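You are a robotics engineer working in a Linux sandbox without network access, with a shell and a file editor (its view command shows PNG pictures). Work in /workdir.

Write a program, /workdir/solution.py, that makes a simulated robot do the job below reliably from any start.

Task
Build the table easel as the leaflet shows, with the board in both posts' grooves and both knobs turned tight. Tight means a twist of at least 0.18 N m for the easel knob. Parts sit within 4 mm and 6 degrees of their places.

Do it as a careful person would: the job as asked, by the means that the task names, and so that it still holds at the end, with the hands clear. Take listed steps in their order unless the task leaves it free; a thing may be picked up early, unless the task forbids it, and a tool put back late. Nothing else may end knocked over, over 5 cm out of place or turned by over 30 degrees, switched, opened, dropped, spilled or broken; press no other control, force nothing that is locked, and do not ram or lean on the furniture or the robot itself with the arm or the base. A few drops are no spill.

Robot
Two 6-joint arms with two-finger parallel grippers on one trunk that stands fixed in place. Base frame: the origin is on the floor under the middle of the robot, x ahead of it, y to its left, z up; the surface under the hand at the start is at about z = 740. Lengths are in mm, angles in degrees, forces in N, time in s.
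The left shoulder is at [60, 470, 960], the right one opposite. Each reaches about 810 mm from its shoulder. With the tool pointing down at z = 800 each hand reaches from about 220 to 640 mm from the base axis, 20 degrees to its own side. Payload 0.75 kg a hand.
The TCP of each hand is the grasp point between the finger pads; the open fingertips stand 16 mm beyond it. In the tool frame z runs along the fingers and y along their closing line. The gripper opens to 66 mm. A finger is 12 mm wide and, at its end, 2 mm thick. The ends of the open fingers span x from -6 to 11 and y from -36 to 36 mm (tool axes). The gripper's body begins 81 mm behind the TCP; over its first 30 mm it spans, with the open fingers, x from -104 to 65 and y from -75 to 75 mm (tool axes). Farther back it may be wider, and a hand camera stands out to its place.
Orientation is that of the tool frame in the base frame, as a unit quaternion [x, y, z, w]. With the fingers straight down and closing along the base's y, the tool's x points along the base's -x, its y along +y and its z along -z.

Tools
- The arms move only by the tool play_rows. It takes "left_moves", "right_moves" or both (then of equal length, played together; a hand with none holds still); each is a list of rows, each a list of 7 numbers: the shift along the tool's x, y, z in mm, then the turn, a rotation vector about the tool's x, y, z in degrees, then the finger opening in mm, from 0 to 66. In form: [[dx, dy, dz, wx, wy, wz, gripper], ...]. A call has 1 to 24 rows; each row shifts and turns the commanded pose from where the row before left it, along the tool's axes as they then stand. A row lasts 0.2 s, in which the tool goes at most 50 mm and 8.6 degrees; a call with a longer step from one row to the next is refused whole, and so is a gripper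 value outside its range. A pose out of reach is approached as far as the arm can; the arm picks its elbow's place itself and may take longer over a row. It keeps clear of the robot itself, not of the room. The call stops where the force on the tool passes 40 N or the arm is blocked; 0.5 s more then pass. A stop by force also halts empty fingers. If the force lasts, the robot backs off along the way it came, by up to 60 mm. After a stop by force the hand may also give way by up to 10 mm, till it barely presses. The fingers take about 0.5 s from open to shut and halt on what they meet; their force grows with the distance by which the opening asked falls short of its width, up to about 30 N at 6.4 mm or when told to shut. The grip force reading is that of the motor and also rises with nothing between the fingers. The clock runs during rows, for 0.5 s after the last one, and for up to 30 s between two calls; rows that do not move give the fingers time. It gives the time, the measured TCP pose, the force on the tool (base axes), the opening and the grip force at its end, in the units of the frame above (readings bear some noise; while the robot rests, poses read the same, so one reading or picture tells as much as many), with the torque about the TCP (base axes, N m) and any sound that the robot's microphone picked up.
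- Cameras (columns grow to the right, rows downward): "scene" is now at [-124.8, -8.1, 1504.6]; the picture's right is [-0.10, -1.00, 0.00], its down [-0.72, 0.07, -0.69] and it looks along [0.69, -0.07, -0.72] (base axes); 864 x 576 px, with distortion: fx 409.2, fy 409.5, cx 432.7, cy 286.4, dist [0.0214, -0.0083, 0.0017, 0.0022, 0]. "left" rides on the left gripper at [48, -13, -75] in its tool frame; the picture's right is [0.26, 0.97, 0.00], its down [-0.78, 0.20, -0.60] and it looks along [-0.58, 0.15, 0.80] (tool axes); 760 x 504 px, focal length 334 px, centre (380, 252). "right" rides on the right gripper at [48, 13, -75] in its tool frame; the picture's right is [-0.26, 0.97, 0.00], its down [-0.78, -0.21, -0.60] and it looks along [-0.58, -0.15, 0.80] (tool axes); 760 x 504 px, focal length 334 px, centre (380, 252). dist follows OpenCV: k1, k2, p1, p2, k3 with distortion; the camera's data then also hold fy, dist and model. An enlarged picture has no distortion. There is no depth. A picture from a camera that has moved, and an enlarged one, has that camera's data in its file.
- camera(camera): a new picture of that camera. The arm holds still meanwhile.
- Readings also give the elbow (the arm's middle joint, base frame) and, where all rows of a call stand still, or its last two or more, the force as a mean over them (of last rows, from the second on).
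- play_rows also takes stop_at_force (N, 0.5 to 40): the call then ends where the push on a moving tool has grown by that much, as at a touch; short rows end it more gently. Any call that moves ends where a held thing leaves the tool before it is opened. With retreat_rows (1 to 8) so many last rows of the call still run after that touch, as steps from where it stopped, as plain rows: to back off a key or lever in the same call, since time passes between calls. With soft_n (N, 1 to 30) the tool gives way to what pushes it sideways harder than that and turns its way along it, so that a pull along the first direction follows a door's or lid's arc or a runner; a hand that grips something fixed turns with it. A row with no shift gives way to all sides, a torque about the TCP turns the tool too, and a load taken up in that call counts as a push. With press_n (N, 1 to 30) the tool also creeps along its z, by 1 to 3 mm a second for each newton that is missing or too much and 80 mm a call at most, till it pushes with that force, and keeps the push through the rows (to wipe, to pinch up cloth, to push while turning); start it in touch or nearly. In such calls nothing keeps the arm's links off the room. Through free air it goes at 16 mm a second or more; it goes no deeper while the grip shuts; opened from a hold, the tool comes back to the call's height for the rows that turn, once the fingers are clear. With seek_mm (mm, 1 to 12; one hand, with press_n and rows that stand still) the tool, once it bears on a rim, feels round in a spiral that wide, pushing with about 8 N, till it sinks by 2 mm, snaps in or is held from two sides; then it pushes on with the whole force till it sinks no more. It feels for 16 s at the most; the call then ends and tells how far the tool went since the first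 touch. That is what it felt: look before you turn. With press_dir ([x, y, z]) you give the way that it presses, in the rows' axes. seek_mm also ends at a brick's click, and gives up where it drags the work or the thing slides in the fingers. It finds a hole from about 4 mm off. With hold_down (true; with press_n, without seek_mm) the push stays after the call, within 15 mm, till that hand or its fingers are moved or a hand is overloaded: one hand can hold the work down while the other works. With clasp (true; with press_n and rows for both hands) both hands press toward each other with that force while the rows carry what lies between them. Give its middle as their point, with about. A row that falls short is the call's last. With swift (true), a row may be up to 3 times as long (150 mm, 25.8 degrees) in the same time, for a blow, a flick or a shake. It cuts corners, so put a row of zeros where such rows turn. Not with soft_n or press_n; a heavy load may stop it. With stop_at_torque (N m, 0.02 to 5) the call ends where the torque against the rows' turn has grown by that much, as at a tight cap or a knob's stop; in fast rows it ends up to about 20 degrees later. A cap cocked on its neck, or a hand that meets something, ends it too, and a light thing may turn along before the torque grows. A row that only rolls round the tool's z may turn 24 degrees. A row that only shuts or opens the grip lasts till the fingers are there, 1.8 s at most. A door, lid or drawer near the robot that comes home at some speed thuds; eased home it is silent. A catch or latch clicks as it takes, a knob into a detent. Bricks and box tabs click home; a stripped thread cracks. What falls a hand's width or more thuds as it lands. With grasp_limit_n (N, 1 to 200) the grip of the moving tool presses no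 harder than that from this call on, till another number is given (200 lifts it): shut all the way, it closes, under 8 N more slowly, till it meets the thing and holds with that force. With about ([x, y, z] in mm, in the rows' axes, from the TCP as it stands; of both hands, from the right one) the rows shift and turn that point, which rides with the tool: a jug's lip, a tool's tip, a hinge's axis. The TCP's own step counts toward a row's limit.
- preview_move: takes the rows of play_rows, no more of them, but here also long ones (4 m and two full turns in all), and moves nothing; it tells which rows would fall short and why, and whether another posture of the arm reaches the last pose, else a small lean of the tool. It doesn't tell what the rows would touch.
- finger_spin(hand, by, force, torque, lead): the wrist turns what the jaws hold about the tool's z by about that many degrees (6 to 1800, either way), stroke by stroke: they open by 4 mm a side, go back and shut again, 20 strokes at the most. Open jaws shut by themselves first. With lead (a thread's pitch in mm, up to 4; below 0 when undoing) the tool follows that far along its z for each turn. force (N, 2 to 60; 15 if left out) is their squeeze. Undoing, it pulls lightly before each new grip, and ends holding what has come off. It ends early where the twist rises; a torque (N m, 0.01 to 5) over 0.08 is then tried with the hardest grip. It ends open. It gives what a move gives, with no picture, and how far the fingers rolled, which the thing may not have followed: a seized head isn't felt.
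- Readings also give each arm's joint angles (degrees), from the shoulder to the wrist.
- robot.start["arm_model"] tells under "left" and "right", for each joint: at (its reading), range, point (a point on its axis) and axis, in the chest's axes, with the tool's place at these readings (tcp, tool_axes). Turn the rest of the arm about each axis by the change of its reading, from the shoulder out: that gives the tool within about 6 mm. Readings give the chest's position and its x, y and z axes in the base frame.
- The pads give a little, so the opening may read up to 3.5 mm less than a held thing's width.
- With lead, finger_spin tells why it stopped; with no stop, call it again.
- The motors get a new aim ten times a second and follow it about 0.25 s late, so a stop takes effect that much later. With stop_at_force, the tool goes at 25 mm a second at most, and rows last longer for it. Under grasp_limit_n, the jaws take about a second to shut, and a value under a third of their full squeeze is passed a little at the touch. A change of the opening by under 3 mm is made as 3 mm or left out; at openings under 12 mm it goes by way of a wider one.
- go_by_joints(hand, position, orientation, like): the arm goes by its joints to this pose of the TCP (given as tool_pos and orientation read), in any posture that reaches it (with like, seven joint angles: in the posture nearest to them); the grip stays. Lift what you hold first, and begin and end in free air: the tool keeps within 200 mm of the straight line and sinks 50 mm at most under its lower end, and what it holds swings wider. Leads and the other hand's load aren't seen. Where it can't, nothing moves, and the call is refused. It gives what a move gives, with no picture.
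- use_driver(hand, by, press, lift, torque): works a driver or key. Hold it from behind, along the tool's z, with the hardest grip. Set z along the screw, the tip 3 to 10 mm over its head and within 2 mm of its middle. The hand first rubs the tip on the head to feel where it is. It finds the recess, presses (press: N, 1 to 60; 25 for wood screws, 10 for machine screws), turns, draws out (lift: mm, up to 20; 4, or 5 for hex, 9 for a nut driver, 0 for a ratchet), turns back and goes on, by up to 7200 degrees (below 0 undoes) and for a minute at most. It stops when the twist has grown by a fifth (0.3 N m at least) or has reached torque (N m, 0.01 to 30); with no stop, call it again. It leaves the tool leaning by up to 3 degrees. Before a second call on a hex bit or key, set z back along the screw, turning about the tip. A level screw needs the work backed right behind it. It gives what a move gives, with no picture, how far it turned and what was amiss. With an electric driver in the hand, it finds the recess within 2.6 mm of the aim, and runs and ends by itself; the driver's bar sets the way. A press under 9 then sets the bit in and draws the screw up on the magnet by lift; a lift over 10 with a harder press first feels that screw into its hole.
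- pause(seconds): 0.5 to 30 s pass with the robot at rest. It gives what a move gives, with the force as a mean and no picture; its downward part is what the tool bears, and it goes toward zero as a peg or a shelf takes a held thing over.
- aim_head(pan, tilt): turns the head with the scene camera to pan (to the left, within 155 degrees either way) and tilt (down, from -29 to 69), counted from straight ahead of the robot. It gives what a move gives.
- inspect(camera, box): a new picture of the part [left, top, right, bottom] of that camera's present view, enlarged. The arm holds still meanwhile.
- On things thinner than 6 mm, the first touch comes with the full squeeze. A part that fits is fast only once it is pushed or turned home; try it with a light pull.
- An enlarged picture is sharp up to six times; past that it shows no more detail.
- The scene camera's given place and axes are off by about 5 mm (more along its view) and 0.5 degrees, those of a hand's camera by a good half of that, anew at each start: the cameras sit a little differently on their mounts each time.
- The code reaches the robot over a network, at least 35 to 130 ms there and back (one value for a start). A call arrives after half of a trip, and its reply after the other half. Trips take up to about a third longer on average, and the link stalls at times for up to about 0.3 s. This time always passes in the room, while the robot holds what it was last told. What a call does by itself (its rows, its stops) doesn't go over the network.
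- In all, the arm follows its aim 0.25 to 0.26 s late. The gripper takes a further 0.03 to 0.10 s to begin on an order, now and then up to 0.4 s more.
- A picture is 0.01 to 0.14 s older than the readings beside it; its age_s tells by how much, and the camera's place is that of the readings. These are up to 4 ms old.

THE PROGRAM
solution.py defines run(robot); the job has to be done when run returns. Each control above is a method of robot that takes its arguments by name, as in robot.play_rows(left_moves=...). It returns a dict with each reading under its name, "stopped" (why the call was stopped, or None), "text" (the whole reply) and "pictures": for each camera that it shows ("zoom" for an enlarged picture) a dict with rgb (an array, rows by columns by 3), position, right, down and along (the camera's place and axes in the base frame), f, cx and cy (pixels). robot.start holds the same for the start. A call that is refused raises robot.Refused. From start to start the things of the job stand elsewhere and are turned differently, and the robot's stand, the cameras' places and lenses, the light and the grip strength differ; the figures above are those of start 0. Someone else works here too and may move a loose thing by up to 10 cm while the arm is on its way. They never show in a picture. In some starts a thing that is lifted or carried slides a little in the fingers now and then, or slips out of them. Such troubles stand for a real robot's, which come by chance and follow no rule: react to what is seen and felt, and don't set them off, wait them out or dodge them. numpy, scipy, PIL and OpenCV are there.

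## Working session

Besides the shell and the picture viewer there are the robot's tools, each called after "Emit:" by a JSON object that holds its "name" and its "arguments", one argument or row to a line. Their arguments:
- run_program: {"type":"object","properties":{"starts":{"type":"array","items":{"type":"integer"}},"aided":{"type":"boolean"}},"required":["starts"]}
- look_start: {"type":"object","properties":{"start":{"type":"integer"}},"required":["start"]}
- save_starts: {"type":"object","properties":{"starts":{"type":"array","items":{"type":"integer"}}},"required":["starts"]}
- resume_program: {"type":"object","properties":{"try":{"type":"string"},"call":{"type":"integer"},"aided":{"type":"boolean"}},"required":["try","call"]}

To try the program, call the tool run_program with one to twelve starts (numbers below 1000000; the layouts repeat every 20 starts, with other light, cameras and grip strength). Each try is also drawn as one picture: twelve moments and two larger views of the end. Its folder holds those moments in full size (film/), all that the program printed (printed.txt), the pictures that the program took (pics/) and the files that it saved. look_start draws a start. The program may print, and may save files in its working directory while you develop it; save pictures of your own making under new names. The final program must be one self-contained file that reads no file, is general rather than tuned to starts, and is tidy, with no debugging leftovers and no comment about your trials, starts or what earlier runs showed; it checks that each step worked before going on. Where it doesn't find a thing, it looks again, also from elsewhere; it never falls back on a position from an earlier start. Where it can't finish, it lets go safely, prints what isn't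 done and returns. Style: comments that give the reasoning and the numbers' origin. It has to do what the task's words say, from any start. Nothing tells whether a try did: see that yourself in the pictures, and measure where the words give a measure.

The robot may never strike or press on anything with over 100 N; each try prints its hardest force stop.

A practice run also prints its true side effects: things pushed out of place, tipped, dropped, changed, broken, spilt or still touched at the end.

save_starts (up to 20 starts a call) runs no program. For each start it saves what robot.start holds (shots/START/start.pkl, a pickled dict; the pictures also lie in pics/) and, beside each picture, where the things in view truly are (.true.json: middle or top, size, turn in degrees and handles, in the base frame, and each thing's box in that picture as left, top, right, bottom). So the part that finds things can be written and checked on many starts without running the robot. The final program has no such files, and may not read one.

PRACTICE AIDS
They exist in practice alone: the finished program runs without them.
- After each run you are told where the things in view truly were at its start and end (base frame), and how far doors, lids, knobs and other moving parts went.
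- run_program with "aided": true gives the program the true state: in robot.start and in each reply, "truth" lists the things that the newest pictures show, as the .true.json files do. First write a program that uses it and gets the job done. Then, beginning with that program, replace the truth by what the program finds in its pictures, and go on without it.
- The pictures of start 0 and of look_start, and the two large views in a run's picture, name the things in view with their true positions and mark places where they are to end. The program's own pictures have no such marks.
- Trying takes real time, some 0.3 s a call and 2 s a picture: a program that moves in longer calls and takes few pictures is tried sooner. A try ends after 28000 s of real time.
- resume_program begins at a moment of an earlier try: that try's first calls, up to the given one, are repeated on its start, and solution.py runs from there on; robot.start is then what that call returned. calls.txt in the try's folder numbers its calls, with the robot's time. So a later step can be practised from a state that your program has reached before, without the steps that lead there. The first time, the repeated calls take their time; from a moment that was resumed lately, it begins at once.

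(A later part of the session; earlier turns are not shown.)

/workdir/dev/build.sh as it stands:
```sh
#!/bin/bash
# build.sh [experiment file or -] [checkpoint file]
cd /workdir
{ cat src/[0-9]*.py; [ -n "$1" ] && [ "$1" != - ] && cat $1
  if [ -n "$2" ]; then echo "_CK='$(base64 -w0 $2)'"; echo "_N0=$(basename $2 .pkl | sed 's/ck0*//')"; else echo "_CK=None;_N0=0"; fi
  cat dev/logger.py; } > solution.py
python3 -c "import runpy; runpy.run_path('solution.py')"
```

```bash
cd /workdir; cat src/70_plan.py
```

```text
# ---------------------------------------------------------------------------
# Planning: room to move, ways between postures, and the choice of hand and grasp.
# ---------------------------------------------------------------------------

STANDOFF = 40.0     # from here the fingers go straight in
HOVER = 14.0        # a part is first held this far over the rim that it is to enter
SPIN_STANDOFF = 28.0        # over the knobs the arms have little height to spare
STROKE = 155.0      # the wrist rolls from this far back to this far on
TIGHT = 1.0         # the least clearance that a plan may have
# A square foot has 0.5 mm of play in its hole, less than the arm can be aimed to. Tilted, its lowest corner dips
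# into the hole from 3 mm off, is drawn into the hole's corner, and stays there while the part is set upright.
# Each step: mm along the diagonal past the hole's corner, mm over the rim, share of the tilt.
CORNER_FIRST = ((-5, 5, 1), (-5, 2, 1), (-5, -2.8, 1), (5, -2.8, 1), (5, -5, 0.55), (5, -7.5, 0.2), (2, -12, 0))
FEET = dict(post=(11, 11, 0), fork=(17, 6, 0))
# The play of a part in its place, as shifts and turns along the base's axes. A post leans by the play of its foot
# over the socket's depth, and takes board, rail and knobs along. Heights have a mm more for the pictures' errors.
PLAY = dict(fork=(0.6, 0.6, 1, 3, 3, 2), post=(0.6, 0.6, 1.3, 2.2, 2.2, 2.5), roll=(3, 2, 1.3, 180, 0.6, 1),
            board=(2, 1.5, 1.3, 2.2, 0.6, 0.8), rail=(6, 6, 1.3, 2.5, 0.6, 3), knob=(6, 6, 1.3, 4, 4, 180),
            cup=(1, 1, 1.3, 1.5, 1.5, 180))
# The turns about its own axes after which a part lies just as well.
SPINS = dict(fork=turns(Z, 2), post=turns(Z, 4), rail=turns(X, 2), cup=turns(Z, 16), knob=turns(Z, 12))
# The table, and the robot's own platform, which ends 115 mm ahead of the shoulders.
FURNITURE = Body("furniture", block_shape(cuboid((150, 900), (-900, 900), (TABLE - 60, TABLE)),
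                                          cuboid((-300, 175), (-620, 620), (TABLE, 836))))
WALL_SHAPE = block_shape(cuboid((0, 300), (-700, 700), (TABLE, TABLE + 290)))


def clearance(movers, obstacles, enough=30.0):
    """The least distance between two lists of (shape, pose), or `enough` if that is less."""
    least = enough
    for shape, where in movers:
        centre = apply(where, shape.middle)
        for other, there in obstacles:
            if np.linalg.norm(centre - apply(there, other.middle)) > shape.radius + other.radius + least:
                continue
            relative = inverse(there) @ where
            for a, b, t in ((shape, other, relative), (other, shape, inverse(relative))):
                points, near = apply(t, a.skin), apply(t, a.middle)
                for solid in b.solids:
                    if solid.distance(near) < a.radius + least:
                        least = min(least, solid.distance(points).min())
    return least


def hand_at(arm, tool, opening):
    return [(arm.tool.shape, tool)] + [(f.shape, tool @ shift(0, s * opening / 2)) for f, s in zip(arm.fingers, (-1, 1))]


def limbs_at(arm, q):
    return [(limb.shape, where) for limb, where in zip(arm.limbs, arm.limb_poses(q))]


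def strain(q):
    """What speaks against a posture: a straight elbow or wrist, where small moves take large turns,
    and joints near their stops."""
    to_stop = np.minimum(q - JOINT_LOW, JOINT_HIGH - q).min()
    return 12 * ramp(q[2], 50, 20) ** 2 + 14 * ramp(abs(q[4]), 28, 6) ** 2 + 6 * ramp(to_stop, 20, 3) + abs(q[3]) / 45


def pinches(kind):
    """Where a part may be gripped: (point, closing axis, width, what speaks against it), in its own axes."""
    if kind == "fork":
        return ([((0, 0, z), X, 34, abs(z - 46) / 5) for z in (12, 26, 38, 46, 54)]
                + [((0, 0, z), Y, 12, 1 + abs(z - 42) / 5) for z in (34, 42)])
    if kind == "post":      # near the middle its weight twists it least; the top is for a hand from above
        return [((0, 0, z), axis, 22, max((z - 95) / 25, (100 - z) / 8) + against)
                for z in (65, 100, 112, 124, 136, 148, 160) for axis, against in ((Y, 0), (X, 1))]
    if kind == "rail":
        return [((x, 0, 0), axis, width, abs(x) / 6) for x in (-40, -15, 0, 15, 40) for axis, width in ((Y, 24), (Z, 12))]
    if kind == "roll":
        return [((0, 0, z), t[:3, 0], 42, abs(z) / 4) for z in (-30, -12, 0, 12, 30) for t in turns(Z, 24)[:12]]
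    if kind == "cup":
        return [((0, 0, z), t[:3, 0], 44, abs(z - 38) / 8) for z in (38, 44) for t in turns(Z, 16)[:8]]
    if kind == "knob":
        return [((0, 0, KNOB_GRIP), t[:3, 1], 33, 0) for t in turns(Z, 12)[:6]]


class Grasp:
    """The tool's pose in a part's frame, with the fingers closing along `axis` on `point`."""

    def __init__(self, point, axis, approach, width, cost=0.0, spare=14, leeway=2.0):
        self.local = frame(approach, np.cross(axis, approach), point) @ shift(*-PINCH)
        self.point, self.axis, self.width, self.cost = np.array(point, float), axis, width, cost
        self.opening, self.leeway = min(width + spare, 66), leeway
        self.standoff, self.extra_rise = STANDOFF, 0

    def holds(self, opening):
        """The pads give by 3.5 mm at most."""
        return opening > max(1.0, self.width - 4.5)

    def fits(self, opening):
        """Wider than this, the fingers have caught something else too. `leeway` is for a part taken askew."""
        return self.holds(opening) and opening < self.width + self.leeway

    def approach(self, where):
        """The tool's poses from the standoff to the grasp on a part at this pose."""
        return [where @ self.local @ shift(0, 0, -back) for back in (self.standoff, STANDOFF / 2, 0)]


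class Scoop(Grasp):
    """The board lies on ribs, and the hand is too wide to take it level. So the hand, wide open and sloping
    as little as it can, slides its lower finger under a long edge. That finger lifts the edge as it closes."""
    BITE = 18.0       # of the board between the fingers: at a slope of 30 degrees that fills the gap under it

    def __init__(self, edge, offset, skew, side, slope):
        inward = turn(Y, skew)[:3, :3] @ (-edge * Z)
        self.rim = np.array([offset, 0, edge * BOARD_HEIGHT / 2])
        super().__init__(self.rim + inward * (self.BITE - FINGER_TIP + PINCH[2]), side * Y, inward, 4,
                         abs(offset) / 6 + abs(skew) / 10 + (slope - 22) / 1.5, spare=62, leeway=8)
        self.edge, self.slope = edge, slope
        self.extra_rise = BOARD_HEIGHT * np.sin(np.radians(slope)) - self.opening / 2

    def approach(self, where):
        """Down to the floor before the edge, and in under it."""
        out, rim = where[:3, 2] * self.edge, apply(where, self.rim)
        tool = turn(np.cross(out, Z), self.slope, rim) @ where @ self.local
        # The board is 4 mm thick, and at the bite the finger's face has fallen back by 1.5 mm.
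        under = shift(0, 0, -1.5) @ tool @ shift(0, np.sign(tool[2, 1]) * (self.opening / 2 + 1.5))
        before = shift(*(self.BITE + 8) * out) @ under
        return [shift(0, 0, STANDOFF) @ before, before, under]

    def deepening(self, where):
        """A finger that is a mm too high pushes the board away and gets 2 mm less of it, and a board that doesn't
        cover the pads creeps out under its own weight. So the finger then goes down to the floor and on along it."""
        lowest = shift(0, 0, -2) @ self.approach(where)[2]
        return [lowest, shift(*-7 * self.edge * where[:3, 2]) @ lowest]


def grasps(kind, where, spare=14):
    """The grasps with the fingers closing as level as can be, and not from below, on a part at this pose.
    The fingers open by `spare` mm more than it is wide. On a thin part they are raised to keep 1.5 mm off the floor."""
    if kind == "board" and abs(where[2, 1]) < 0.8:      # standing or leaning, it is simply taken by a long edge
        return [Grasp((offset, 0, edge * (BOARD_HEIGHT / 2 - 14)), side * Y, turn(Y, skew)[:3, :3] @ (-edge * Z), 4,
                      abs(offset) / 6 + abs(skew) / 10, 2 * spare, leeway=4)
                for edge, offset, skew, side in itertools.product((-1, 1), (-14, 0, 14), range(-45, 46, 15), (-1, 1))]
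    if kind == "board":
        return [Scoop(*choice) for choice in
                itertools.product((-1, 1), range(-28, 29, 14), range(-45, 46, 9), (-1, 1), (24, 27, 30, 33, 37))]
    found = []
    up = where[2, :3]
    floor = (SHAPES[kind].corners @ up).min()
    level = max(0.14, min(abs(axis @ up) for _, axis, _, _ in pinches(kind)) + 0.02)
    for point, axis, width, cost in pinches(kind):
        if abs(axis @ up) < level:
            steepest = -unit(up - axis * (axis @ up))
            for tilt, side in itertools.product(range(-90, 91, 5 if kind == "fork" else 10), (-1, 1)):
                approach = turn(axis, tilt)[:3, :3] @ steepest
                below = (FINGER_TIP - PINCH[2]) * np.cos(np.radians(tilt)) + 5 * abs(np.sin(np.radians(tilt)))
                lift = max(0, floor + 1.5 + below - up @ point)
                found.append(Grasp(point + lift * up, side * axis, approach, width, cost + lift / 3 + abs(tilt) / 40,
                                   min(spare, 12) if kind == "fork" else spare))
                # A post taken end-on reaches deep into the hand, which has to start from beyond it.
                x, _, z = apply(inverse(found[-1].local), SHAPES[kind].skin).T
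                found[-1].standoff = max(STANDOFF, FINGER_TIP + 12 - z[np.abs(x - PINCH[0]) < 22].min(initial=0))
    return found


def spin_pose(knob, x):
    """The tool's pose for spinning a knob. The pads' middle lies 3.5 mm off the wrist's axis; 1.5 mm of that
    are granted to them, lest they squeeze the knob out, and the soft arm follows the wobble."""
    return frame(-Z, x, apply(knob.pose, (0, 0, KNOB_GRIP))) @ shift(-1.5, 0, -PINCH[2])


class Goal:
    """A place for a part: its pose in `parent`, how far it slides in from above, the points that go in first,
    the turns that leave it the same, and the goals `under` it."""

    def __init__(self, title, kind, parent, local, depth, tips=((0, 0, 0),), alike=(np.eye(4),), under=()):
        self.title, self.kind, self.parent, self.local = title, kind, parent, local
        self.depth, self.alike, self.under = depth, alike, under
        self.tips = np.array(tips, float)
        self.bite = min(3, depth / 2)       # so deep in, a part has surely passed the rim
        self.seated, self.tight, self.turns = None, kind != "knob", 0.0

    @property
    def part(self):
        """What has been seen to sit here."""
        return self.seated if self.seated and self.seated.seat is self and not self.seated.guesses else None

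    @property
    def done(self):
        return bool(self.part and self.tight)

    def supports(self):
        return [goal.part for goal in self.under if goal.part] or [self.parent]

    def bounds(self, where):
        """For a part near this pose: its place in the base's frame, and its play. A knob may be anywhere on its thread."""
        play = np.array(PLAY[self.kind], float)
        thread = THREAD_LENGTH * np.eye(6)[2] * (self.kind == "knob" and self.depth > 0)
        return inverse(self.parent.pose) @ self.nearest(where), -play - thread, play

    def pivot(self, anchor):
        return apply(inverse(anchor) @ self.local, self.tips.mean(0))

    def met_by(self, part, base):
        anchor, low, high = self.bounds(part.pose)
        step = difference(inverse(base.pose) @ part.pose, anchor, self.pivot(anchor))
        return np.all((step > low - 1) & (step < high + 1))

    def seat(self, part, base):
        part.attach(base)
        part.seat, part.bounds, self.seated = self, self.bounds(part.pose), part
        part.allow(0.25, 0.3, self.pivot(part.bounds[0]))
        part.confine()
        for tip in self.tips_of(part.pose) if self.kind in ("rail", "knob") and self.depth else ():
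            post = min(self.parent.posts(), key=lambda post: np.linalg.norm(middle(post) - tip), default=None)
            if post:
                part.ties.append((apply(inverse(part.pose), tip), post, apply(inverse(post.pose), tip) * Z))
                post.loosen(0, 1)

    def over(self, tool):
        """From the tool's pose that holds a part in its place, the one that holds it ready to go in. The board has
        2.6 mm to spare on either side between the studs, and a corner that landed on one would swing it in the fingers.
        So it waits 20 mm before them, below their tops, and comes in guided by their round sides."""
        before = 20 * (self.kind == "board" and self.depth > 0)
        return shift(*(self.depth + HOVER) * Z - before * self.parent.pose[:3, 1]) @ tool

    def resting(self, where):
        """The pose that a part takes when it is let go near `where`."""
        return self.nearest(where)

    def poses(self):
        place = self.parent.pose @ self.local
        return [place @ same for same in self.alike]

    def nearest(self, where):
        """The pose here that is most like `where`; a round part keeps its spin."""
        end = max(self.poses(), key=lambda end: np.sum(end[:3, :3] * where[:3, :3]))
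        return end @ turn(Z, rotvec(inverse(end) @ where)[2]) if self.kind in ("roll", "cup", "knob") else end

    def marks(self):
        """Where the tips belong."""
        return apply(self.parent.pose @ self.local, self.tips)

    def tips_of(self, where):
        """Where they are on a part at this pose."""
        return apply(where @ inverse(self.nearest(where)), self.marks())

    def miss(self, where):
        return self.tips_of(where) - self.marks()


class Berth(Goal):
    """A spot where a part is put down for the time being. Let go there, it sinks into the pose `rest`."""

    def __init__(self, kind, where, rest=None, alike=(np.eye(4),)):
        super().__init__("tray", kind, FURNITURE, where, 0, [SHAPES[kind].middle], alike)
        self.rest = rest

    def supports(self):
        return []

    def seat(self, part, base):
        part.lay()

    def resting(self, where):
        return self.nearest(where) if self.rest is None else self.rest


Taking = namedtuple("Taking", "cost arm grasp posture room")       # `room` is worked out only when it is called
Plan = namedtuple("Plan", "cost arm part grasp start goal end arrival")
Hold = namedtuple("Hold", "cost arm wall tools postures")          # of the base, on its way


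class Planner:
    def __init__(self, room):
        self.room = room
        self.lot = np.random.default_rng(0)
        self.whim = 0.0     # how much chance adds to a plan's cost, so that what failed isn't just repeated
        self.barred = []    # arms and postures to which no way was found; they count against later plans

    def obstacles(self, arm, without=()):
        """Beyond the trays stands the leaflet, 265 mm high; a wall there keeps the hands off it."""
        far = max((corners(tray)[:, 0].max() for tray in self.room.all("tray")), default=WORK_AREA[1][0] - 150)
< truncated lines 277-328 >
... for run in (arm.trace(run, q) for run in runs) if run]

        lifts = [size * np.array(way) for size in (7, 14, 24, 36) for way in ((0, -1, 0, 0, 1, 0), (0, -1.3, 0.8, 0, 0.5, 0))]
        detours = []
        for out, back in itertools.product(escapes(arm.q), escapes(goal)):
            a, b = [arm.q, *out][-1], [goal, *back][-1]
            middles = [[]] + [vias for lift in lifts for vias in ([a + lift], [b + lift], [a + lift, b + lift])]
            middles += [[a + u, (a + b) / 2 + lifts[-1] + self.lot.normal(0, (15, 10, 15, 30, 25, 30)), b + v]
                        for u, v in self.lot.choice(lifts, (8, 2))]
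            detours += [[arm.q, *out, *vias, *back, goal] for vias in middles]
        detours.sort(key=lambda path: np.abs(np.diff(path, axis=0)).sum() + 25 * len(path))
        for paths in (detours[:80], detours[80:]):
            for steepness, path in itertools.product(((8, 0.5), (25, 0.25), (120, 0.25)), paths):
                if all(free(a, b, *steepness) for a, b in zip(path, path[1:])):
                    return path[1:]
        self.barred.append((arm, goal))
        raise Trouble(f"no free way for the {arm.hand} arm")

    def reach(self, arm, tools):
        """The least strain with which the arm goes through these poses, and its posture at the first."""
        best = (np.inf, None)
        for q in arm.postures(tools[0], 4):
            path = arm.trace(tools, q, 4)
            if path and np.abs(np.diff(path, axis=0)).max() < 45:
                barred = sum(other is arm and np.abs(q - posture).max() < 12 for other, posture in self.barred)
                best = min(best, (max(map(strain, path)) + 6 * barred, q), key=lambda b: b[0])
        return best

    def room_for(self, arm, q, tools, opening, obstacles):
        """Clearance of the hand on a run of poses. The fingertips are well known and may come nearer."""
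        least, path = np.inf, arm.trace(tools, q)
        if path is None:
            return -np.inf
        for tool, q in zip(tools, path):
            hand = hand_at(arm, tool, opening)
            least = min(least, clearance(hand[:1] + limbs_at(arm, q), obstacles, 14) - 4, clearance(hand[1:], obstacles, 8) + 2)
            if least < TIGHT - 3:
                break
        return least

    def unseen(self, arm, tool, points):
        """The share of these points that lie outside the picture of the hand's camera."""
        x, y, z = apply(inverse(tool @ arm.camera.local), points).T
        return np.mean((np.abs(x) > 1.05 * z) | (np.abs(y) > 0.7 * z))

    def screened(self, arm, tool, opening, points):
        """The share of the room round these points that the hand hides from the head's camera."""
        around = np.vstack([point + extrude(circle(8, count=6), 0, 8) for point in points])
        return hidden(around, self.room.whole.pose[:3, 3], hand_at(arm, tool, opening)).mean()

    def setting(self, goal, grasp, tool):
        """The tool's poses from over the goal down to it and back off it."""
        heights = (goal.depth + 6, goal.depth / 2) if goal.kind == "board" else (goal.depth / 2,)
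        return [goal.over(tool), *[shift(0, 0, height) @ tool for height in heights], tool,
                tool @ shift(0, 0, -grasp.standoff / 2), tool @ shift(0, 0, -grasp.standoff)]

    def retreat(self, arm, far):
        """The roomiest way to back the open fingers off what they held: along them, rising more or less."""
        here, obstacles, options = arm.tool.pose, self.obstacles(arm), []
        for back, up in itertools.product((far, 0.6 * far, 0.25 * far), (0, 12, 25, 45)):
            tools = [shift(0, 0, up * share) @ here @ shift(0, 0, -back * share) for share in (0.3, 0.6, 1)]
            if back + up >= 0.6 * far and arm.trace(tools, arm.q, 2):
                least = np.mean([self.room_for(arm, arm.q, [tool], arm.opening, obstacles) for tool in tools])
                options.append((min(least, 5) + (back - up / 3) / 15, tools[-1]))
        return max(options, key=lambda option: option[0], default=(0, here))[1]

    def leaning(self, arm, goal, signs, tilt):
        """The tool's poses that bring a square foot into its hole by one corner, and that corner in the tool's axes."""
        rim = shift(0, 0, goal.depth) @ goal.nearest(arm.held.pose)
        corner, out = apply(rim, np.multiply(FEET[goal.kind], signs)), rim[:3, :3] @ unit(signs)
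        upright = rim @ inverse(arm.held.local)
        return ([shift(*along * out + up * Z) @ turn(np.cross(Z, out), share * tilt, corner) @ upright
                 for along, up, share in CORNER_FIRST], apply(inverse(upright), corner))

    def leanings(self, arm, goal):
        """The corners and tilts that the arm has reach and room for, the easiest first."""
        found, obstacles = [], self.obstacles(arm, [arm.held])
        for signs in itertools.product((-1, 1), (-1, 1), [0]) if goal.kind in FEET and goal.depth else ():
            for tilt in (20, 14):
                tools = self.leaning(arm, goal, signs, tilt)[0]
                path = arm.trace(tools, arm.q, 3)
                if path and self.room_for(arm, arm.q, tools, arm.opening, obstacles) > TIGHT:
                    found.append((max(map(strain, path)) + np.abs(path[0] - arm.q).max() / 8 - tilt, signs, tilt))
                    break
        return [choice[1:] for choice in sorted(found)]

    def takings(self, part, start, rise, options):
        """Those of these grasps with which a hand can take a part from the pose `start` and lift it so far."""
        found = []
        for arm, grasp in itertools.product(self.room.arms, options):
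            tools = grasp.approach(start)
            tools.append(shift(0, 0, rise + grasp.extra_rise) @ tools[-1])
            cost, q = self.reach(arm, tools)
            if q is not None:
                room = functools.cache(functools.partial(self.room_to_take, arm, q, tools, grasp, part))
                found.append(Taking(grasp.cost + cost, arm, grasp, q, room))
        return found

    def room_to_take(self, arm, q, tools, grasp, part):
        """The fingers have to pass the part itself too, and a tray's rim mustn't lie between them and it."""
        obstacles = self.obstacles(arm, [part])
        if clearance(hand_at(arm, grasp.local, grasp.opening), [(part.shape, np.eye(4))]) < 2.5:
            return -np.inf
        shut = [] if isinstance(grasp, Scoop) else hand_at(arm, tools[2], grasp.width + 2)[1:]
        return min(self.room_for(arm, q, tools, grasp.opening, obstacles), clearance(shut, obstacles, 8) + 2)

    def transfer(self, part, takings, goal):
        """The best plan to bring a part to a goal after one of these takings."""
        plans, tried, rooms, held = [], {}, {}, bool(self.room.holder(part))
        for taking, end in itertools.product(takings, goal.poses()):
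            arm, tool = taking.arm, end @ taking.grasp.local
            if tool[2, 2] < 0.1 + 0.3 * held:
                key = arm, (tool.round(1) + 0).tobytes()    # on a round part many grasps and turns come to the same
                if key not in tried:
                    cost, q = self.reach(arm, self.setting(goal, taking.grasp, tool))
                    tried[key] = cost + 4 * self.unseen(arm, tool, goal.marks()), q
                cost, q = tried[key]
                if q is not None:
                    cost += taking.cost + self.whim * self.lot.random()
                    plans.append((Plan(cost, arm, part, taking.grasp, taking.posture, goal, end, q), taking, key))
        best = None
        needed = TIGHT - 3 * held       # once the part is in the hand, the margins may be used up
        for plan, taking, key in sorted(plans, key=lambda entry: entry[0].cost):
            if best and plan.cost >= best.cost:
                break
            arm, grasp = plan.arm, plan.grasp
            tool = plan.end @ grasp.local
            if key not in rooms and taking.room() > needed:
                tools = self.setting(goal, grasp, tool)
                rooms[key] = self.room_for(arm, plan.arrival, tools, grasp.opening, self.obstacles(arm, [part]))
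            if rooms.get(key, -np.inf) > needed and (least := min(rooms[key], taking.room())) > needed:
                screened = self.screened(arm, shift(0, 0, goal.depth + 6) @ tool, grasp.width, goal.marks() + goal.depth * Z)
                plan = plan._replace(cost=plan.cost + 6 * ramp(least, 8, TIGHT) ** 2 + 3 * screened)
                best = min(best or plan, plan, key=lambda plan: plan.cost)
        return best

    def delivery(self, arm, goal):
        """The plan for a part as it now lies in the hand."""
        arm.grasp.local = inverse(arm.held.local)
        return self.transfer(arm.held, [Taking(0, arm, arm.grasp, arm.q, lambda: np.inf)], goal)

    def berths(self, part, lying=False):
        """Free spots on the trays, the nearest first and 100 mm apart, where a part can rest as it was delivered,
        or a round one `lying` on its side, turned in any way. The board needs its ribs, and the roll its cradle."""
        if part.name not in SPINS:
            return []
        others = placed(thing for thing in self.room.things if thing is not part)
        rest = resting(part.shape, turn(Y, 90) if lying else RESTS[part.name][0][1][0])
        headings = turns(Z, 8) if lying or part.name not in ("cup", "knob") else [np.eye(4)]
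        spots = [tray.pose @ shift(x, y, TRAY_FLOOR - TABLE) for tray in self.room.all("tray")
                 for x in range(-120, 121, 30) for y in range(-90, 91, 30)]
        spots.sort(key=lambda spot: gap(spot, part.pose)[0])
        found = []
        for spin in headings:
            taken = []
            for where in (spot @ spin @ rest for spot in spots):
                if (all(gap(where, other)[0] > 100 for other in taken)
                        and clearance([(part.shape, shift(0, 0, 13) @ where)], others, 13) > 12):
                    taken.append(where)
            found += taken[:4]
        found.sort(key=lambda where: gap(where, part.pose, part.shape.middle)[0])
        return [Berth(part.name, where, alike=SPINS[part.name]) for where in found]

    def spinning(self, knob):
        """The arm that best reaches a knob from straight above, and its posture there with the wrist wound back."""
        options = []
        for arm in self.room.arms:
            tools = [shift(0, 0, up) @ spin_pose(knob, -X) for up in (SPIN_STANDOFF, 0)]
            cost, q = self.reach(arm, tools)
            if q is not None:
                options.append((cost, arm, np.r_[q[:5], -STROKE]))
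        if not options:
            raise Trouble("no hand reaches the knob from above")
        return min(options, key=lambda option: option[0])[1:]

    def wall_run(self, arm, wall, path, within, outward):
        """The tool's poses that hold a wall of the base along its path, after and before one 40 mm off it.
        The hand leans `outward` by about so many degrees, and further to keep its wrist `within` so many mm
        of the shoulder: freely along the wall, since the pads pivot on it, and a little across it, since they taper."""
        along, across = np.radians(list(itertools.product(range(-50, 51, 2), range(-10, 11, 2)))).T
        leaning = unit(np.outer(np.tan(along), np.cross(wall.axis, Z)) + np.outer(np.tan(across), wall.axis) - Z)
        tools, liked = [], -np.radians(outward) * np.sign(np.cross(wall.axis, Z) @ wall.point)
        for where in path:
            spot, ways = apply(where, wall.point), leaning @ where[:3, :3].T
            far = np.linalg.norm(spot - (WRIST_TO_TCP + PINCH[2]) * ways - shoulder(arm.side), axis=1) - within
            way = ways[np.argmin(np.maximum(far, 0) ** 2 + (60 * (along - liked)) ** 2 + (150 * across) ** 2)]
            tools.append(frame(way, np.cross(where[:3, :3] @ wall.axis, way), spot) @ shift(*-PINCH))
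        return [tools[0] @ shift(0, 0, -STANDOFF), *tools, tools[-1] @ shift(0, 0, -STANDOFF)]

    def holds(self, arm, base, path, side):
        """The ways in which an arm can hold, all along a path, a wall between a cup's recess and the base's edge."""
        found, load = [], [part for part in self.room.things if part.parent is base]
        obstacles = self.obstacles(arm, [base, *load])
        loads = [[(part.shape, where @ part.local) for part in load] for where in (path[0], *path, path[-1])]
        walls = (((side * 114.5, CUP_Y, -8), X, 21), ((side * CUP_X, -80.5, -8), Y, 11))
        for (point, axis, width), flip, within, outward in itertools.product(walls, (-1, 1), (575, 540, 480), (0, 25, 45)):
            wall = Grasp(point, flip * axis, -Z, width, leeway=8)
            tools = self.wall_run(arm, wall, path, within, outward)
            if any(np.allclose(tools, hold.tools, atol=0.05) for hold in found):
                continue
            cost, q = self.reach(arm, tools)
            postures = q is not None and arm.trace(tools, q)
            if postures and all(self.room_for(arm, q, [tool], wall.opening, obstacles + more) > TIGHT
                                for q, tool, more in zip(postures, tools, loads)):
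                cost += 8 * max(1 + tool[2, 2] for tool in tools) + self.whim * self.lot.random()
                found.append(Hold(cost, arm, wall, tools, postures))
        return found

    def drag(self, base, path):
        """A hold for each arm, or None if they can't both follow the path. Where they come and go,
        each needs more room beside the other than while both hold on."""
        pairs = [pair for way in (-1, 1)
                 for pair in itertools.product(*[self.holds(arm, base, path, way * arm.side) for arm in self.room.arms])]
        best, last = (np.inf, None), len(path) + 1
        for pair in sorted(pairs, key=lambda pair: pair[0].cost + pair[1].cost):
            cost, least = pair[0].cost + pair[1].cost, 30
            for k in (0, last, *range(1, last, 2)):
                if least > 8 and cost + (30 - least) / 4 < best[0]:
                    hands = [hand_at(arm, tools[k], wall.opening) + limbs_at(arm, postures[k])
                             for _, arm, wall, tools, postures in pair]
                    more = 16 * (k in (0, last))
                    least = clearance(*hands, least + more) - more
            if least > 8 and cost + (30 - least) / 4 < best[0]:
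                best = (cost + (30 - least) / 4, pair)
        note("drag", len(path), round(best[0], 1), [(h.wall.point, h.postures[0].round(), h.postures[-1].round()) for h in best[1] or []])
        return best[1]

    def tow(self, base, path):
        """A hold for one arm alone. The further it lies beside the line of the base's middle, the more the base swings."""
        way = unit((inverse(path[0]) @ path[-1])[:3, 3])
        holds = [hold for arm in self.room.arms for side in (-1, 1) for hold in self.holds(arm, base, path, side)]
        return sorted(holds, key=lambda hold: hold.cost + abs(np.cross(hold.wall.point, way)[2]) / 8)[:1]
```

```bash
cd /workdir; (OMP_NUM_THREADS=1 timeout 400 python3 -u dev/t64.py 5 > dev/o2.txt 2>&1); cat dev/o2.txt; tail -c 600 dev/o1.txt | tr -d '\000'
```

```text
5 base [379. -62.] -87 -1-> [355.  -9.] fo:l8 fo:l7 ro:r2 po:r4 po:r7>sock,r1 bo:l18 ra:r5 kn:r4,sl65 kn:r0,sr72 cu:l8 cu:l4 shove 84s
4 | [504.  -5.] | 93 | 11/15 lr rl [31, 38] 6s | 4/9 l l [34] 13s | 11/11 rl lr [30, 44] 18s | 13/13 rl rl [4, 0] 23s | done
```

```bash
cd /workdir; cp -r src dev/src_v8; dev/build.sh -; pgrep -af "dev/t64"
```

```text
(no output)
```

Emit:
{"name": "run_program", "arguments": {
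  "starts": [328,336,338,332,329,330,321,323,326,333,339,334],
  "aided": true
}}

```text
start 328: the program ran to its end; ended at 1307 s after 814 calls; force stops 0; side effects: none; picture: runs/029_start328/film.png
truly, at the start (base frame, mm): easel base middle [453.0, 45.0, 755.0], turned -168.0 degrees; roll fork middle [346.0, 347.0, 750.0], turned -81.0 degrees; grooved post middle [479.0, -163.0, 755.0], turned -61.0 degrees; water cup middle [331.0, 479.0, 771.0], turned -85.0 degrees; roll fork middle [352.0, 279.0, 750.0], turned -88.0 degrees; grooved post middle [477.0, -217.0, 755.0], turned -61.0 degrees; water cup middle [337.0, 407.0, 771.0], turned -85.0 degrees; easel board middle [494.0, 393.0, 758.0], turned -85.0 degrees; easel rail middle [476.0, -289.0, 750.0], turned 168.0 degrees; paper roll middle [463.0, -353.0, 767.0], turned -3.0 degrees; easel knob middle [325.0, -189.0, 754.0], turned 87.0 degrees; easel knob middle [316.0, -321.0, 754.0], turned -36.0 degrees; easel tray middle [434.0, 388.0, 748.0], turned -85.0 degrees; easel tray middle [443.0, -265.0, 752.0], turned -93.0 degrees
truly, at the end (base frame, mm): easel base middle [340.0, 20.0, 755.0], turned -90.0 degrees; grooved post middle [340.0, -80.0, 849.0], turned 89.0 degrees; water cup middle [288.0, 101.0, 775.0], turned 76.0 degrees; grooved post middle [341.0, 120.0, 849.0], turned -90.0 degrees; water cup middle [288.0, -63.0, 775.0], turned 93.0 degrees; easel board middle [340.0, 20.0, 848.0], turned 90.0 degrees; easel rail middle [340.0, 19.0, 934.0], turned -90.0 degrees; easel knob middle [340.0, -80.0, 950.0], turned 166.0 degrees; easel knob middle [341.0, 120.0, 950.0], turned -163.0 degrees; easel tray middle [433.0, 387.0, 748.0], turned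 -85.0 degrees; easel tray middle [443.0, -266.0, 752.0], turned -93.0 degrees
The easel is built.
calls 805 wall 2056 s

start 336: the program ran to its end; ended at 1610 s after 1032 calls; force stops 0; side effects: none; picture: runs/029_start336/film.png
truly, at the start (base frame, mm): easel base middle [434.0, -1.0, 755.0], turned -6.0 degrees; roll fork middle [398.0, 253.0, 750.0], turned -85.0 degrees; grooved post middle [521.0, -206.0, 755.0], turned -51.0 degrees; water cup middle [393.0, 386.0, 771.0], turned -89.0 degrees; roll fork middle [399.0, 185.0, 750.0], turned -92.0 degrees; grooved post middle [521.0, -260.0, 755.0], turned -51.0 degrees; water cup middle [393.0, 314.0, 771.0], turned -89.0 degrees; easel board middle [549.0, 288.0, 758.0], turned -89.0 degrees; easel rail middle [520.0, -318.0, 750.0], turned 0.0 degrees; paper roll middle [515.0, -396.0, 767.0], turned 0.0 degrees; easel knob middle [368.0, -240.0, 754.0], turned 90.0 degrees; easel knob middle [368.0, -320.0, 754.0], turned 90.0 degrees; easel tray middle [490.0, -310.0, 752.0], turned -90.0 degrees; easel tray middle [489.0, 287.0, 748.0], turned -89.0 degrees
truly, at the end (base frame, mm): easel base middle [406.0, -1.0, 755.0], turned -89.0 degrees; grooved post middle [407.0, -101.0, 849.0], turned 90.0 degrees; water cup middle [352.0, 80.0, 775.0], turned 124.0 degrees; grooved post middle [405.0, 99.0, 849.0], turned -89.0 degrees; water cup middle [353.0, -84.0, 775.0], turned 90.0 degrees; easel board middle [406.0, -1.0, 848.0], turned 91.0 degrees; easel rail middle [406.0, -2.0, 934.0], turned 90.0 degrees; easel knob middle [407.0, -101.0, 950.0], turned 48.0 degrees; easel knob middle [405.0, 99.0, 950.0], turned -41.0 degrees
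The easel is built.
calls 1024 wall 2691 s

start 338: the program ran to its end; ended at 1493 s after 911 calls; force stops 0; side effects: none; picture: runs/029_start338/film.png
truly, at the start (base frame, mm): easel base middle [443.0, -53.0, 755.0], turned 176.0 degrees; roll fork middle [403.0, 268.0, 750.0], turned -84.0 degrees; grooved post middle [529.0, -204.0, 755.0], turned -48.0 degrees; water cup middle [393.0, 400.0, 771.0], turned -88.0 degrees; roll fork middle [406.0, 200.0, 750.0], turned -91.0 degrees; grooved post middle [529.0, -258.0, 755.0], turned -48.0 degrees; water cup middle [396.0, 328.0, 771.0], turned -88.0 degrees; easel board middle [552.0, 307.0, 758.0], turned -88.0 degrees; easel rail middle [529.0, -316.0, 750.0], turned 1.0 degrees; paper roll middle [525.0, -394.0, 767.0], turned 1.0 degrees; easel knob middle [376.0, -239.0, 754.0], turned 91.0 degrees; easel knob middle [367.0, -288.0, 754.0], turned 176.0 degrees; easel tray middle [492.0, 304.0, 748.0], turned -88.0 degrees
truly, at the end (base frame, mm): easel base middle [410.0, 5.0, 755.0], turned -89.0 degrees; grooved post middle [412.0, -95.0, 849.0], turned 90.0 degrees; water cup middle [356.0, 86.0, 775.0], turned 140.0 degrees; grooved post middle [409.0, 104.0, 849.0], turned -89.0 degrees; water cup middle [358.0, -78.0, 775.0], turned 90.0 degrees; easel board middle [410.0, 5.0, 848.0], turned 91.0 degrees; easel rail middle [410.0, 3.0, 934.0], turned 91.0 degrees; easel knob middle [412.0, -95.0, 950.0], turned -42.0 degrees; easel knob middle [409.0, 104.0, 950.0], turned -159.0 degrees; easel tray middle [499.0, -308.0, 752.0], turned -89.0 degrees
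The easel is built.
calls 903 wall 2541 s

start 332: the program ran to its end; ended at 1450 s after 892 calls; force stops 0; side effects: none; picture: runs/029_start332/film.png
truly, at the start (base frame, mm): easel base middle [473.0, 50.0, 755.0], turned -87.0 degrees; roll fork middle [421.0, 351.0, 750.0], turned -82.0 degrees; grooved post middle [521.0, -156.0, 755.0], turned -55.0 degrees; water cup middle [408.0, 483.0, 771.0], turned -86.0 degrees; roll fork middle [425.0, 283.0, 750.0], turned -89.0 degrees; grooved post middle [521.0, -210.0, 755.0], turned -55.0 degrees; water cup middle [413.0, 411.0, 771.0], turned -86.0 degrees; easel board middle [569.0, 393.0, 758.0], turned -86.0 degrees; easel rail middle [520.0, -268.0, 750.0], turned 0.0 degrees; paper roll middle [515.0, -346.0, 767.0], turned 0.0 degrees; easel knob middle [368.0, -190.0, 754.0], turned 90.0 degrees; easel knob middle [353.0, -294.0, 754.0], turned 52.0 degrees; easel tray middle [509.0, 389.0, 748.0], turned -86.0 degrees; easel tray middle [490.0, -260.0, 752.0], turned -90.0 degrees
truly, at the end (base frame, mm): easel base middle [404.0, 18.0, 755.0], turned -90.0 degrees; grooved post middle [403.0, -82.0, 849.0], turned 89.0 degrees; water cup middle [350.0, -65.0, 775.0], turned 71.0 degrees; grooved post middle [404.0, 117.0, 849.0], turned -90.0 degrees; water cup middle [351.0, 99.0, 775.0], turned 100.0 degrees; easel board middle [403.0, 18.0, 848.0], turned 90.0 degrees; easel rail middle [404.0, 17.0, 934.0], turned 90.0 degrees; easel knob middle [404.0, 117.0, 950.0], turned -9.0 degrees; easel knob middle [403.0, -82.0, 950.0], turned 21.0 degrees; easel tray middle [506.0, 389.0, 748.0], turned -87.0 degrees
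The easel is built.
calls 881 wall 2403 s

start 329: the program ran to its end; ended at 1362 s after 888 calls; force stops 0; side effects: none; picture: runs/029_start329/film.png
truly, at the start (base frame, mm): easel base middle [476.0, -2.0, 755.0], turned -93.0 degrees; roll fork middle [403.0, 288.0, 750.0], turned -77.0 degrees; grooved post middle [521.0, -206.0, 755.0], turned -60.0 degrees; water cup middle [378.0, 419.0, 771.0], turned -81.0 degrees; roll fork middle [415.0, 221.0, 750.0], turned -84.0 degrees; grooved post middle [521.0, -260.0, 755.0], turned -60.0 degrees; water cup middle [390.0, 348.0, 771.0], turned -81.0 degrees; easel board middle [547.0, 345.0, 758.0], turned -81.0 degrees; easel rail middle [520.0, -318.0, 750.0], turned 0.0 degrees; paper roll middle [515.0, -396.0, 767.0], turned 0.0 degrees; easel knob middle [368.0, -240.0, 754.0], turned 90.0 degrees; easel knob middle [368.0, -424.0, 754.0], turned -92.0 degrees; easel tray middle [488.0, 336.0, 748.0], turned -81.0 degrees; easel tray middle [490.0, -310.0, 752.0], turned -90.0 degrees
truly, at the end (base frame, mm): easel base middle [381.0, -1.0, 755.0], turned -89.0 degrees; grooved post middle [382.0, -101.0, 849.0], turned 91.0 degrees; water cup middle [326.0, 80.0, 775.0], turned 150.0 degrees; grooved post middle [379.0, 99.0, 849.0], turned -89.0 degrees; water cup middle [329.0, -84.0, 775.0], turned 149.0 degrees; easel board middle [381.0, -1.0, 848.0], turned 91.0 degrees; easel rail middle [381.0, -1.0, 934.0], turned 91.0 degrees; easel knob middle [379.0, 99.0, 950.0], turned 19.0 degrees; easel knob middle [382.0, -101.0, 950.0], turned 174.0 degrees; easel tray middle [486.0, 331.0, 748.0], turned -80.0 degrees
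The easel is built.
calls 880 wall 2169 s

start 330: the program ran to its end; ended at 1475 s after 941 calls; force stops 0; side effects: none; picture: runs/029_start330/film.png
truly, at the start (base frame, mm): easel base middle [502.0, -8.0, 755.0], turned 13.0 degrees; roll fork middle [409.0, 270.0, 750.0], turned -81.0 degrees; grooved post middle [525.0, -213.0, 755.0], turned -52.0 degrees; water cup middle [393.0, 402.0, 771.0], turned -85.0 degrees; roll fork middle [415.0, 202.0, 750.0], turned -88.0 degrees; grooved post middle [524.0, -267.0, 755.0], turned -52.0 degrees; water cup middle [400.0, 330.0, 771.0], turned -85.0 degrees; easel board middle [556.0, 316.0, 758.0], turned -85.0 degrees; easel rail middle [523.0, -325.0, 750.0], turned 0.0 degrees; paper roll middle [517.0, -403.0, 767.0], turned 0.0 degrees; easel knob middle [372.0, -246.0, 754.0], turned 90.0 degrees; easel knob middle [371.0, -326.0, 754.0], turned 90.0 degrees; easel tray middle [497.0, 311.0, 748.0], turned -85.0 degrees
truly, at the end (base frame, mm): easel base middle [403.0, 2.0, 755.0], turned -90.0 degrees; grooved post middle [404.0, -98.0, 849.0], turned 90.0 degrees; water cup middle [350.0, 84.0, 775.0], turned 134.0 degrees; grooved post middle [403.0, 102.0, 849.0], turned -90.0 degrees; water cup middle [350.0, -80.0, 775.0], turned 107.0 degrees; easel board middle [403.0, 3.0, 848.0], turned 90.0 degrees; easel rail middle [404.0, 1.0, 934.0], turned 90.0 degrees; easel knob middle [404.0, -98.0, 950.0], turned -41.0 degrees; easel knob middle [403.0, 102.0, 950.0], turned -10.0 degrees; easel tray middle [493.0, -316.0, 752.0], turned -90.0 degrees
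The easel is built.
calls 934 wall 2468 s

start 321: the program ran to its end; ended at 1501 s after 914 calls; force stops 0; side effects: none; picture: runs/029_start321/film.png
truly, at the start (base frame, mm): easel base middle [453.0, -17.0, 755.0], turned 5.0 degrees; roll fork middle [362.0, 266.0, 750.0], turned -77.0 degrees; grooved post middle [471.0, -206.0, 755.0], turned -59.0 degrees; water cup middle [338.0, 397.0, 771.0], turned -81.0 degrees; roll fork middle [372.0, 199.0, 750.0], turned -84.0 degrees; grooved post middle [471.0, -260.0, 755.0], turned -59.0 degrees; water cup middle [349.0, 325.0, 771.0], turned -81.0 degrees; easel board middle [506.0, 321.0, 758.0], turned -81.0 degrees; easel rail middle [470.0, -318.0, 750.0], turned 0.0 degrees; paper roll middle [465.0, -396.0, 767.0], turned 0.0 degrees; easel knob middle [318.0, -240.0, 754.0], turned 90.0 degrees; easel knob middle [303.0, -400.0, 754.0], turned 38.0 degrees; easel tray middle [440.0, -310.0, 752.0], turned -90.0 degrees; easel tray middle [447.0, 312.0, 748.0], turned -81.0 degrees; leaflet middle [773.0, 1.0, 873.0], turned -84.0 degrees
truly, at the end (base frame, mm): easel base middle [340.0, 7.0, 755.0], turned -90.0 degrees; grooved post middle [341.0, -93.0, 849.0], turned 90.0 degrees; water cup middle [287.0, -75.0, 775.0], turned 122.0 degrees; grooved post middle [340.0, 107.0, 849.0], turned -90.0 degrees; water cup middle [287.0, 88.0, 775.0], turned 124.0 degrees; easel board middle [340.0, 7.0, 848.0], turned 90.0 degrees; easel rail middle [341.0, 6.0, 934.0], turned -90.0 degrees; easel knob middle [341.0, -93.0, 950.0], turned -12.0 degrees; easel knob middle [340.0, 107.0, 950.0], turned -70.0 degrees; easel tray middle [439.0, -312.0, 752.0],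 turned -90.0 degrees; easel tray middle [444.0, 306.0, 748.0], turned -81.0 degrees
The easel is built.
calls 906 wall 2461 s

start 323: the program ran to its end; ended at 1330 s after 867 calls; force stops 0; side effects: none; picture: runs/029_start323/film.png
truly, at the start (base frame, mm): easel base middle [393.0, -9.0, 755.0], turned 80.0 degrees; roll fork middle [362.0, 300.0, 750.0], turned -86.0 degrees; grooved post middle [487.0, -226.0, 755.0], turned -65.0 degrees; water cup middle [359.0, 433.0, 771.0], turned -90.0 degrees; roll fork middle [361.0, 232.0, 750.0], turned -93.0 degrees; grooved post middle [482.0, -280.0, 755.0], turned -65.0 degrees; water cup middle [358.0, 361.0, 771.0], turned -90.0 degrees; easel board middle [513.0, 332.0, 758.0], turned -90.0 degrees; easel rail middle [475.0, -337.0, 750.0], turned -6.0 degrees; paper roll middle [463.0, -414.0, 767.0], turned -6.0 degrees; easel knob middle [331.0, -245.0, 754.0], turned 84.0 degrees; easel knob middle [301.0, -400.0, 754.0], turned -180.0 degrees; easel tray middle [453.0, 332.0, 748.0], turned -90.0 degrees; easel tray middle [446.0, -326.0, 752.0], turned -96.0 degrees; leaflet middle [760.0, 80.0, 873.0], turned -84.0 degrees
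truly, at the end (base frame, mm): easel base middle [347.0, 5.0, 755.0], turned -89.0 degrees; grooved post middle [348.0, -95.0, 849.0], turned 90.0 degrees; water cup middle [293.0, 86.0, 775.0], turned 88.0 degrees; grooved post middle [346.0, 105.0, 849.0], turned -90.0 degrees; water cup middle [295.0, -78.0, 775.0], turned 97.0 degrees; easel board middle [346.0, 5.0, 848.0], turned 91.0 degrees; easel rail middle [347.0, 5.0, 934.0], turned -89.0 degrees; easel knob middle [348.0, -95.0, 950.0], turned -42.0 degrees; easel knob middle [346.0, 104.0, 950.0], turned 76.0 degrees; easel tray middle [446.0, -326.0, 752.0], turned -96.0 degrees; easel tray middle [449.0, 335.0, 748.0], turned -91.0 degrees
The easel is built.
calls 859 wall 2128 s

start 326: the program ran to its end; ended at 1417 s after 864 calls; force stops 0; side effects: none; picture: runs/029_start326/film.png
truly, at the start (base frame, mm): easel base middle [456.0, 53.0, 755.0], turned -1.0 degrees; roll fork middle [374.0, 328.0, 750.0], turned -89.0 degrees; grooved post middle [460.0, -146.0, 755.0], turned -48.0 degrees; water cup middle [376.0, 461.0, 771.0], turned -93.0 degrees; roll fork middle [371.0, 260.0, 750.0], turned -96.0 degrees; grooved post middle [463.0, -199.0, 755.0], turned -48.0 degrees; water cup middle [373.0, 389.0, 771.0], turned -93.0 degrees; easel board middle [526.0, 354.0, 758.0], turned -93.0 degrees; easel rail middle [465.0, -257.0, 750.0], turned 3.0 degrees; paper roll middle [465.0, -336.0, 767.0], turned 3.0 degrees; easel knob middle [309.0, -188.0, 754.0], turned 93.0 degrees; easel knob middle [314.0, -268.0, 754.0], turned 93.0 degrees; easel tray middle [435.0, -251.0, 752.0], turned -87.0 degrees; easel tray middle [466.0, 357.0, 748.0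], turned -93.0 degrees; leaflet middle [749.0, -31.0, 873.0], turned -94.0 degrees
truly, at the end (base frame, mm): easel base middle [347.0, 32.0, 755.0], turned -90.0 degrees; grooved post middle [348.0, -67.0, 849.0], turned 90.0 degrees; water cup middle [294.0, 114.0, 775.0], turned 92.0 degrees; grooved post middle [347.0, 132.0, 849.0], turned -90.0 degrees; water cup middle [295.0, -50.0, 775.0], turned 87.0 degrees; easel board middle [347.0, 33.0, 848.0], turned 90.0 degrees; easel rail middle [348.0, 32.0, 934.0], turned -89.0 degrees; easel knob middle [348.0, -67.0, 950.0], turned 147.0 degrees; easel knob middle [347.0, 132.0, 950.0], turned -43.0 degrees; easel tray middle [462.0, 357.0, 748.0], turned -93.0 degrees; easel tray middle [435.0, -251.0, 752.0], turned -87.0 degrees
The easel is built.
calls 855 wall 2439 s

start 333: the program ran to its end; ended at 1521 s after 949 calls; force stops 0; side effects: none; picture: runs/029_start333/film.png
truly, at the start (base frame, mm): easel base middle [445.0, -27.0, 755.0], turned 9.0 degrees; roll fork middle [352.0, 228.0, 750.0], turned -80.0 degrees; grooved post middle [466.0, -266.0, 755.0], turned -54.0 degrees; water cup middle [334.0, 360.0, 771.0], turned -84.0 degrees; roll fork middle [359.0, 161.0, 750.0], turned -87.0 degrees; grooved post middle [463.0, -320.0, 755.0], turned -54.0 degrees; water cup middle [341.0, 288.0, 771.0], turned -84.0 degrees; easel board middle [498.0, 277.0, 758.0], turned -84.0 degrees; easel rail middle [460.0, -378.0, 750.0], turned -3.0 degrees; paper roll middle [451.0, -456.0, 767.0], turned -3.0 degrees; easel knob middle [312.0, -293.0, 754.0], turned 87.0 degrees; easel knob middle [308.0, -373.0, 754.0], turned 87.0 degrees; easel tray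 middle [439.0, 270.0, 748.0], turned -84.0 degrees; easel tray middle [430.0, -369.0, 752.0], turned -93.0 degrees; leaflet middle [779.0, -1.0, 873.0], turned -94.0 degrees
truly, at the end (base frame, mm): easel base middle [341.0, -23.0, 755.0], turned -91.0 degrees; grooved post middle [340.0, -123.0, 849.0], turned 89.0 degrees; water cup middle [287.0, -105.0, 775.0], turned 144.0 degrees; grooved post middle [342.0, 77.0, 849.0], turned -91.0 degrees; water cup middle [289.0, 60.0, 775.0], turned 163.0 degrees; easel board middle [341.0, -23.0, 848.0], turned 89.0 degrees; easel rail middle [341.0, -23.0, 934.0], turned 90.0 degrees; easel knob middle [340.0, -122.0, 950.0], turned -157.0 degrees; easel knob middle [342.0, 76.0, 950.0], turned -13.0 degrees; easel tray middle [430.0, -369.0, 752.0], turned -93.0 degrees; easel tray middle [435.0, 270.0, 748.0], turned -84.0 degrees
The easel is built.
calls 943 wall 2560 s

start 339: the program ran to its end; ended at 1385 s after 848 calls; force stops 0; side effects: none; picture: runs/029_start339/film.png
truly, at the start (base frame, mm): easel base middle [438.0, 47.0, 755.0], turned -96.0 degrees; roll fork middle [358.0, 343.0, 750.0], turned -89.0 degrees; grooved post middle [476.0, -153.0, 755.0], turned -58.0 degrees; water cup middle [360.0, 476.0, 771.0], turned -93.0 degrees; roll fork middle [354.0, 275.0, 750.0], turned -96.0 degrees; grooved post middle [475.0, -207.0, 755.0], turned -58.0 degrees; water cup middle [357.0, 404.0, 771.0], turned -93.0 degrees; easel board middle [510.0, 368.0, 758.0], turned -93.0 degrees; easel rail middle [474.0, -265.0, 750.0], turned -1.0 degrees; paper roll middle [468.0, -343.0, 767.0], turned -1.0 degrees; easel knob middle [323.0, -186.0, 754.0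], turned 89.0 degrees; easel knob middle [310.0, -325.0, 754.0], turned -152.0 degrees; easel tray middle [450.0, 371.0, 748.0], turned -93.0 degrees; easel tray middle [444.0, -257.0, 752.0], turned -91.0 degrees
truly, at the end (base frame, mm): easel base middle [350.0, 23.0, 755.0], turned -89.0 degrees; grooved post middle [351.0, -77.0, 849.0], turned 90.0 degrees; water cup middle [296.0, 104.0, 775.0], turned 107.0 degrees; grooved post middle [349.0, 122.0, 849.0], turned -89.0 degrees; water cup middle [298.0, -60.0, 775.0], turned 109.0 degrees; easel board middle [350.0, 23.0, 848.0], turned 90.0 degrees; easel rail middle [350.0, 22.0, 934.0], turned 90.0 degrees; easel knob middle [351.0, -77.0, 950.0], turned -8.0 degrees; easel knob middle [349.0, 122.0, 950.0], turned 81.0 degrees; easel tray middle [451.0, 368.0, 748.0], turned -93.0 degrees; easel tray middle [444.0, -256.0, 752.0], turned -91.0 degrees
The easel is built.
calls 839 wall 2269 s

start 334: the program ran to its end; ended at 1893 s after 1271 calls; force stops 0; side effects: easel cup1 on the floor; picture: runs/029_start334/film.png
truly, at the start (base frame, mm): easel base middle [465.0, -54.0, 755.0], turned -81.0 degrees; roll fork middle [347.0, 254.0, 750.0], turned -91.0 degrees; grooved post middle [468.0, -253.0, 755.0], turned -50.0 degrees; water cup middle [355.0, 387.0, 771.0], turned -95.0 degrees; roll fork middle [341.0, 187.0, 750.0], turned -98.0 degrees; grooved post middle [469.0, -307.0, 755.0], turned -50.0 degrees; water cup middle [349.0, 315.0, 771.0], turned -95.0 degrees; easel board middle [501.0, 273.0, 758.0], turned -95.0 degrees; easel rail middle [469.0, -365.0, 750.0], turned 1.0 degrees; paper roll middle [465.0, -443.0, 767.0], turned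 1.0 degrees; easel knob middle [316.0, -290.0, 754.0], turned 91.0 degrees; easel knob middle [317.0, -370.0, 754.0], turned 91.0 degrees; easel tray middle [441.0, 279.0, 748.0], turned -95.0 degrees; easel tray middle [439.0, -358.0, 752.0], turned -89.0 degrees
truly, at the end (base frame, mm): easel base middle [306.0, -70.0, 755.0], turned -61.0 degrees; grooved post middle [260.0, 15.0, 855.0], turned -61.0 degrees; water cup middle [354.0, 387.0, 771.0], turned -95.0 degrees; roll fork middle [309.0, 36.0, 782.0], turned -151.0 degrees; grooved post middle [356.0, -159.0, 849.0], turned 119.0 degrees; easel board middle [308.0, -72.0, 849.0], turned 119.0 degrees; easel rail middle [310.0, -73.0, 937.0], turned 119.0 degrees; paper roll middle [355.0, -47.0, 803.0], turned 119.0 degrees; easel knob middle [359.0, -161.0, 951.0], turned -92.0 degrees; easel knob middle [262.0, 13.0, 957.0], turned -14.0 degrees; easel tray middle [439.0, -358.0, 752.0], turned -89.0 degrees; easel tray middle [439.0, 278.0, 748.0], turned -95.0 degrees
Not done: right cup, left cup. Last trouble: the base has moved.
calls 1257 wall 3285 s
```

```bash
cd /workdir; python3 dev/brief.py 029 2>&1 | cut -c1-260 | head -80
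```

```text
== 029
Traceback (most recent call last):
  File "/workdir/dev/brief.py", line 5, in <module>
    for l in open(f'/workdir/runs/{d}/notes.txt'):
             ~~~~^^^^^^^^^^^^^^^^^^^^^^^^^^^^^^^^
FileNotFoundError: [Errno 2] No such file or directory: '/workdir/runs/029/notes.txt'
```

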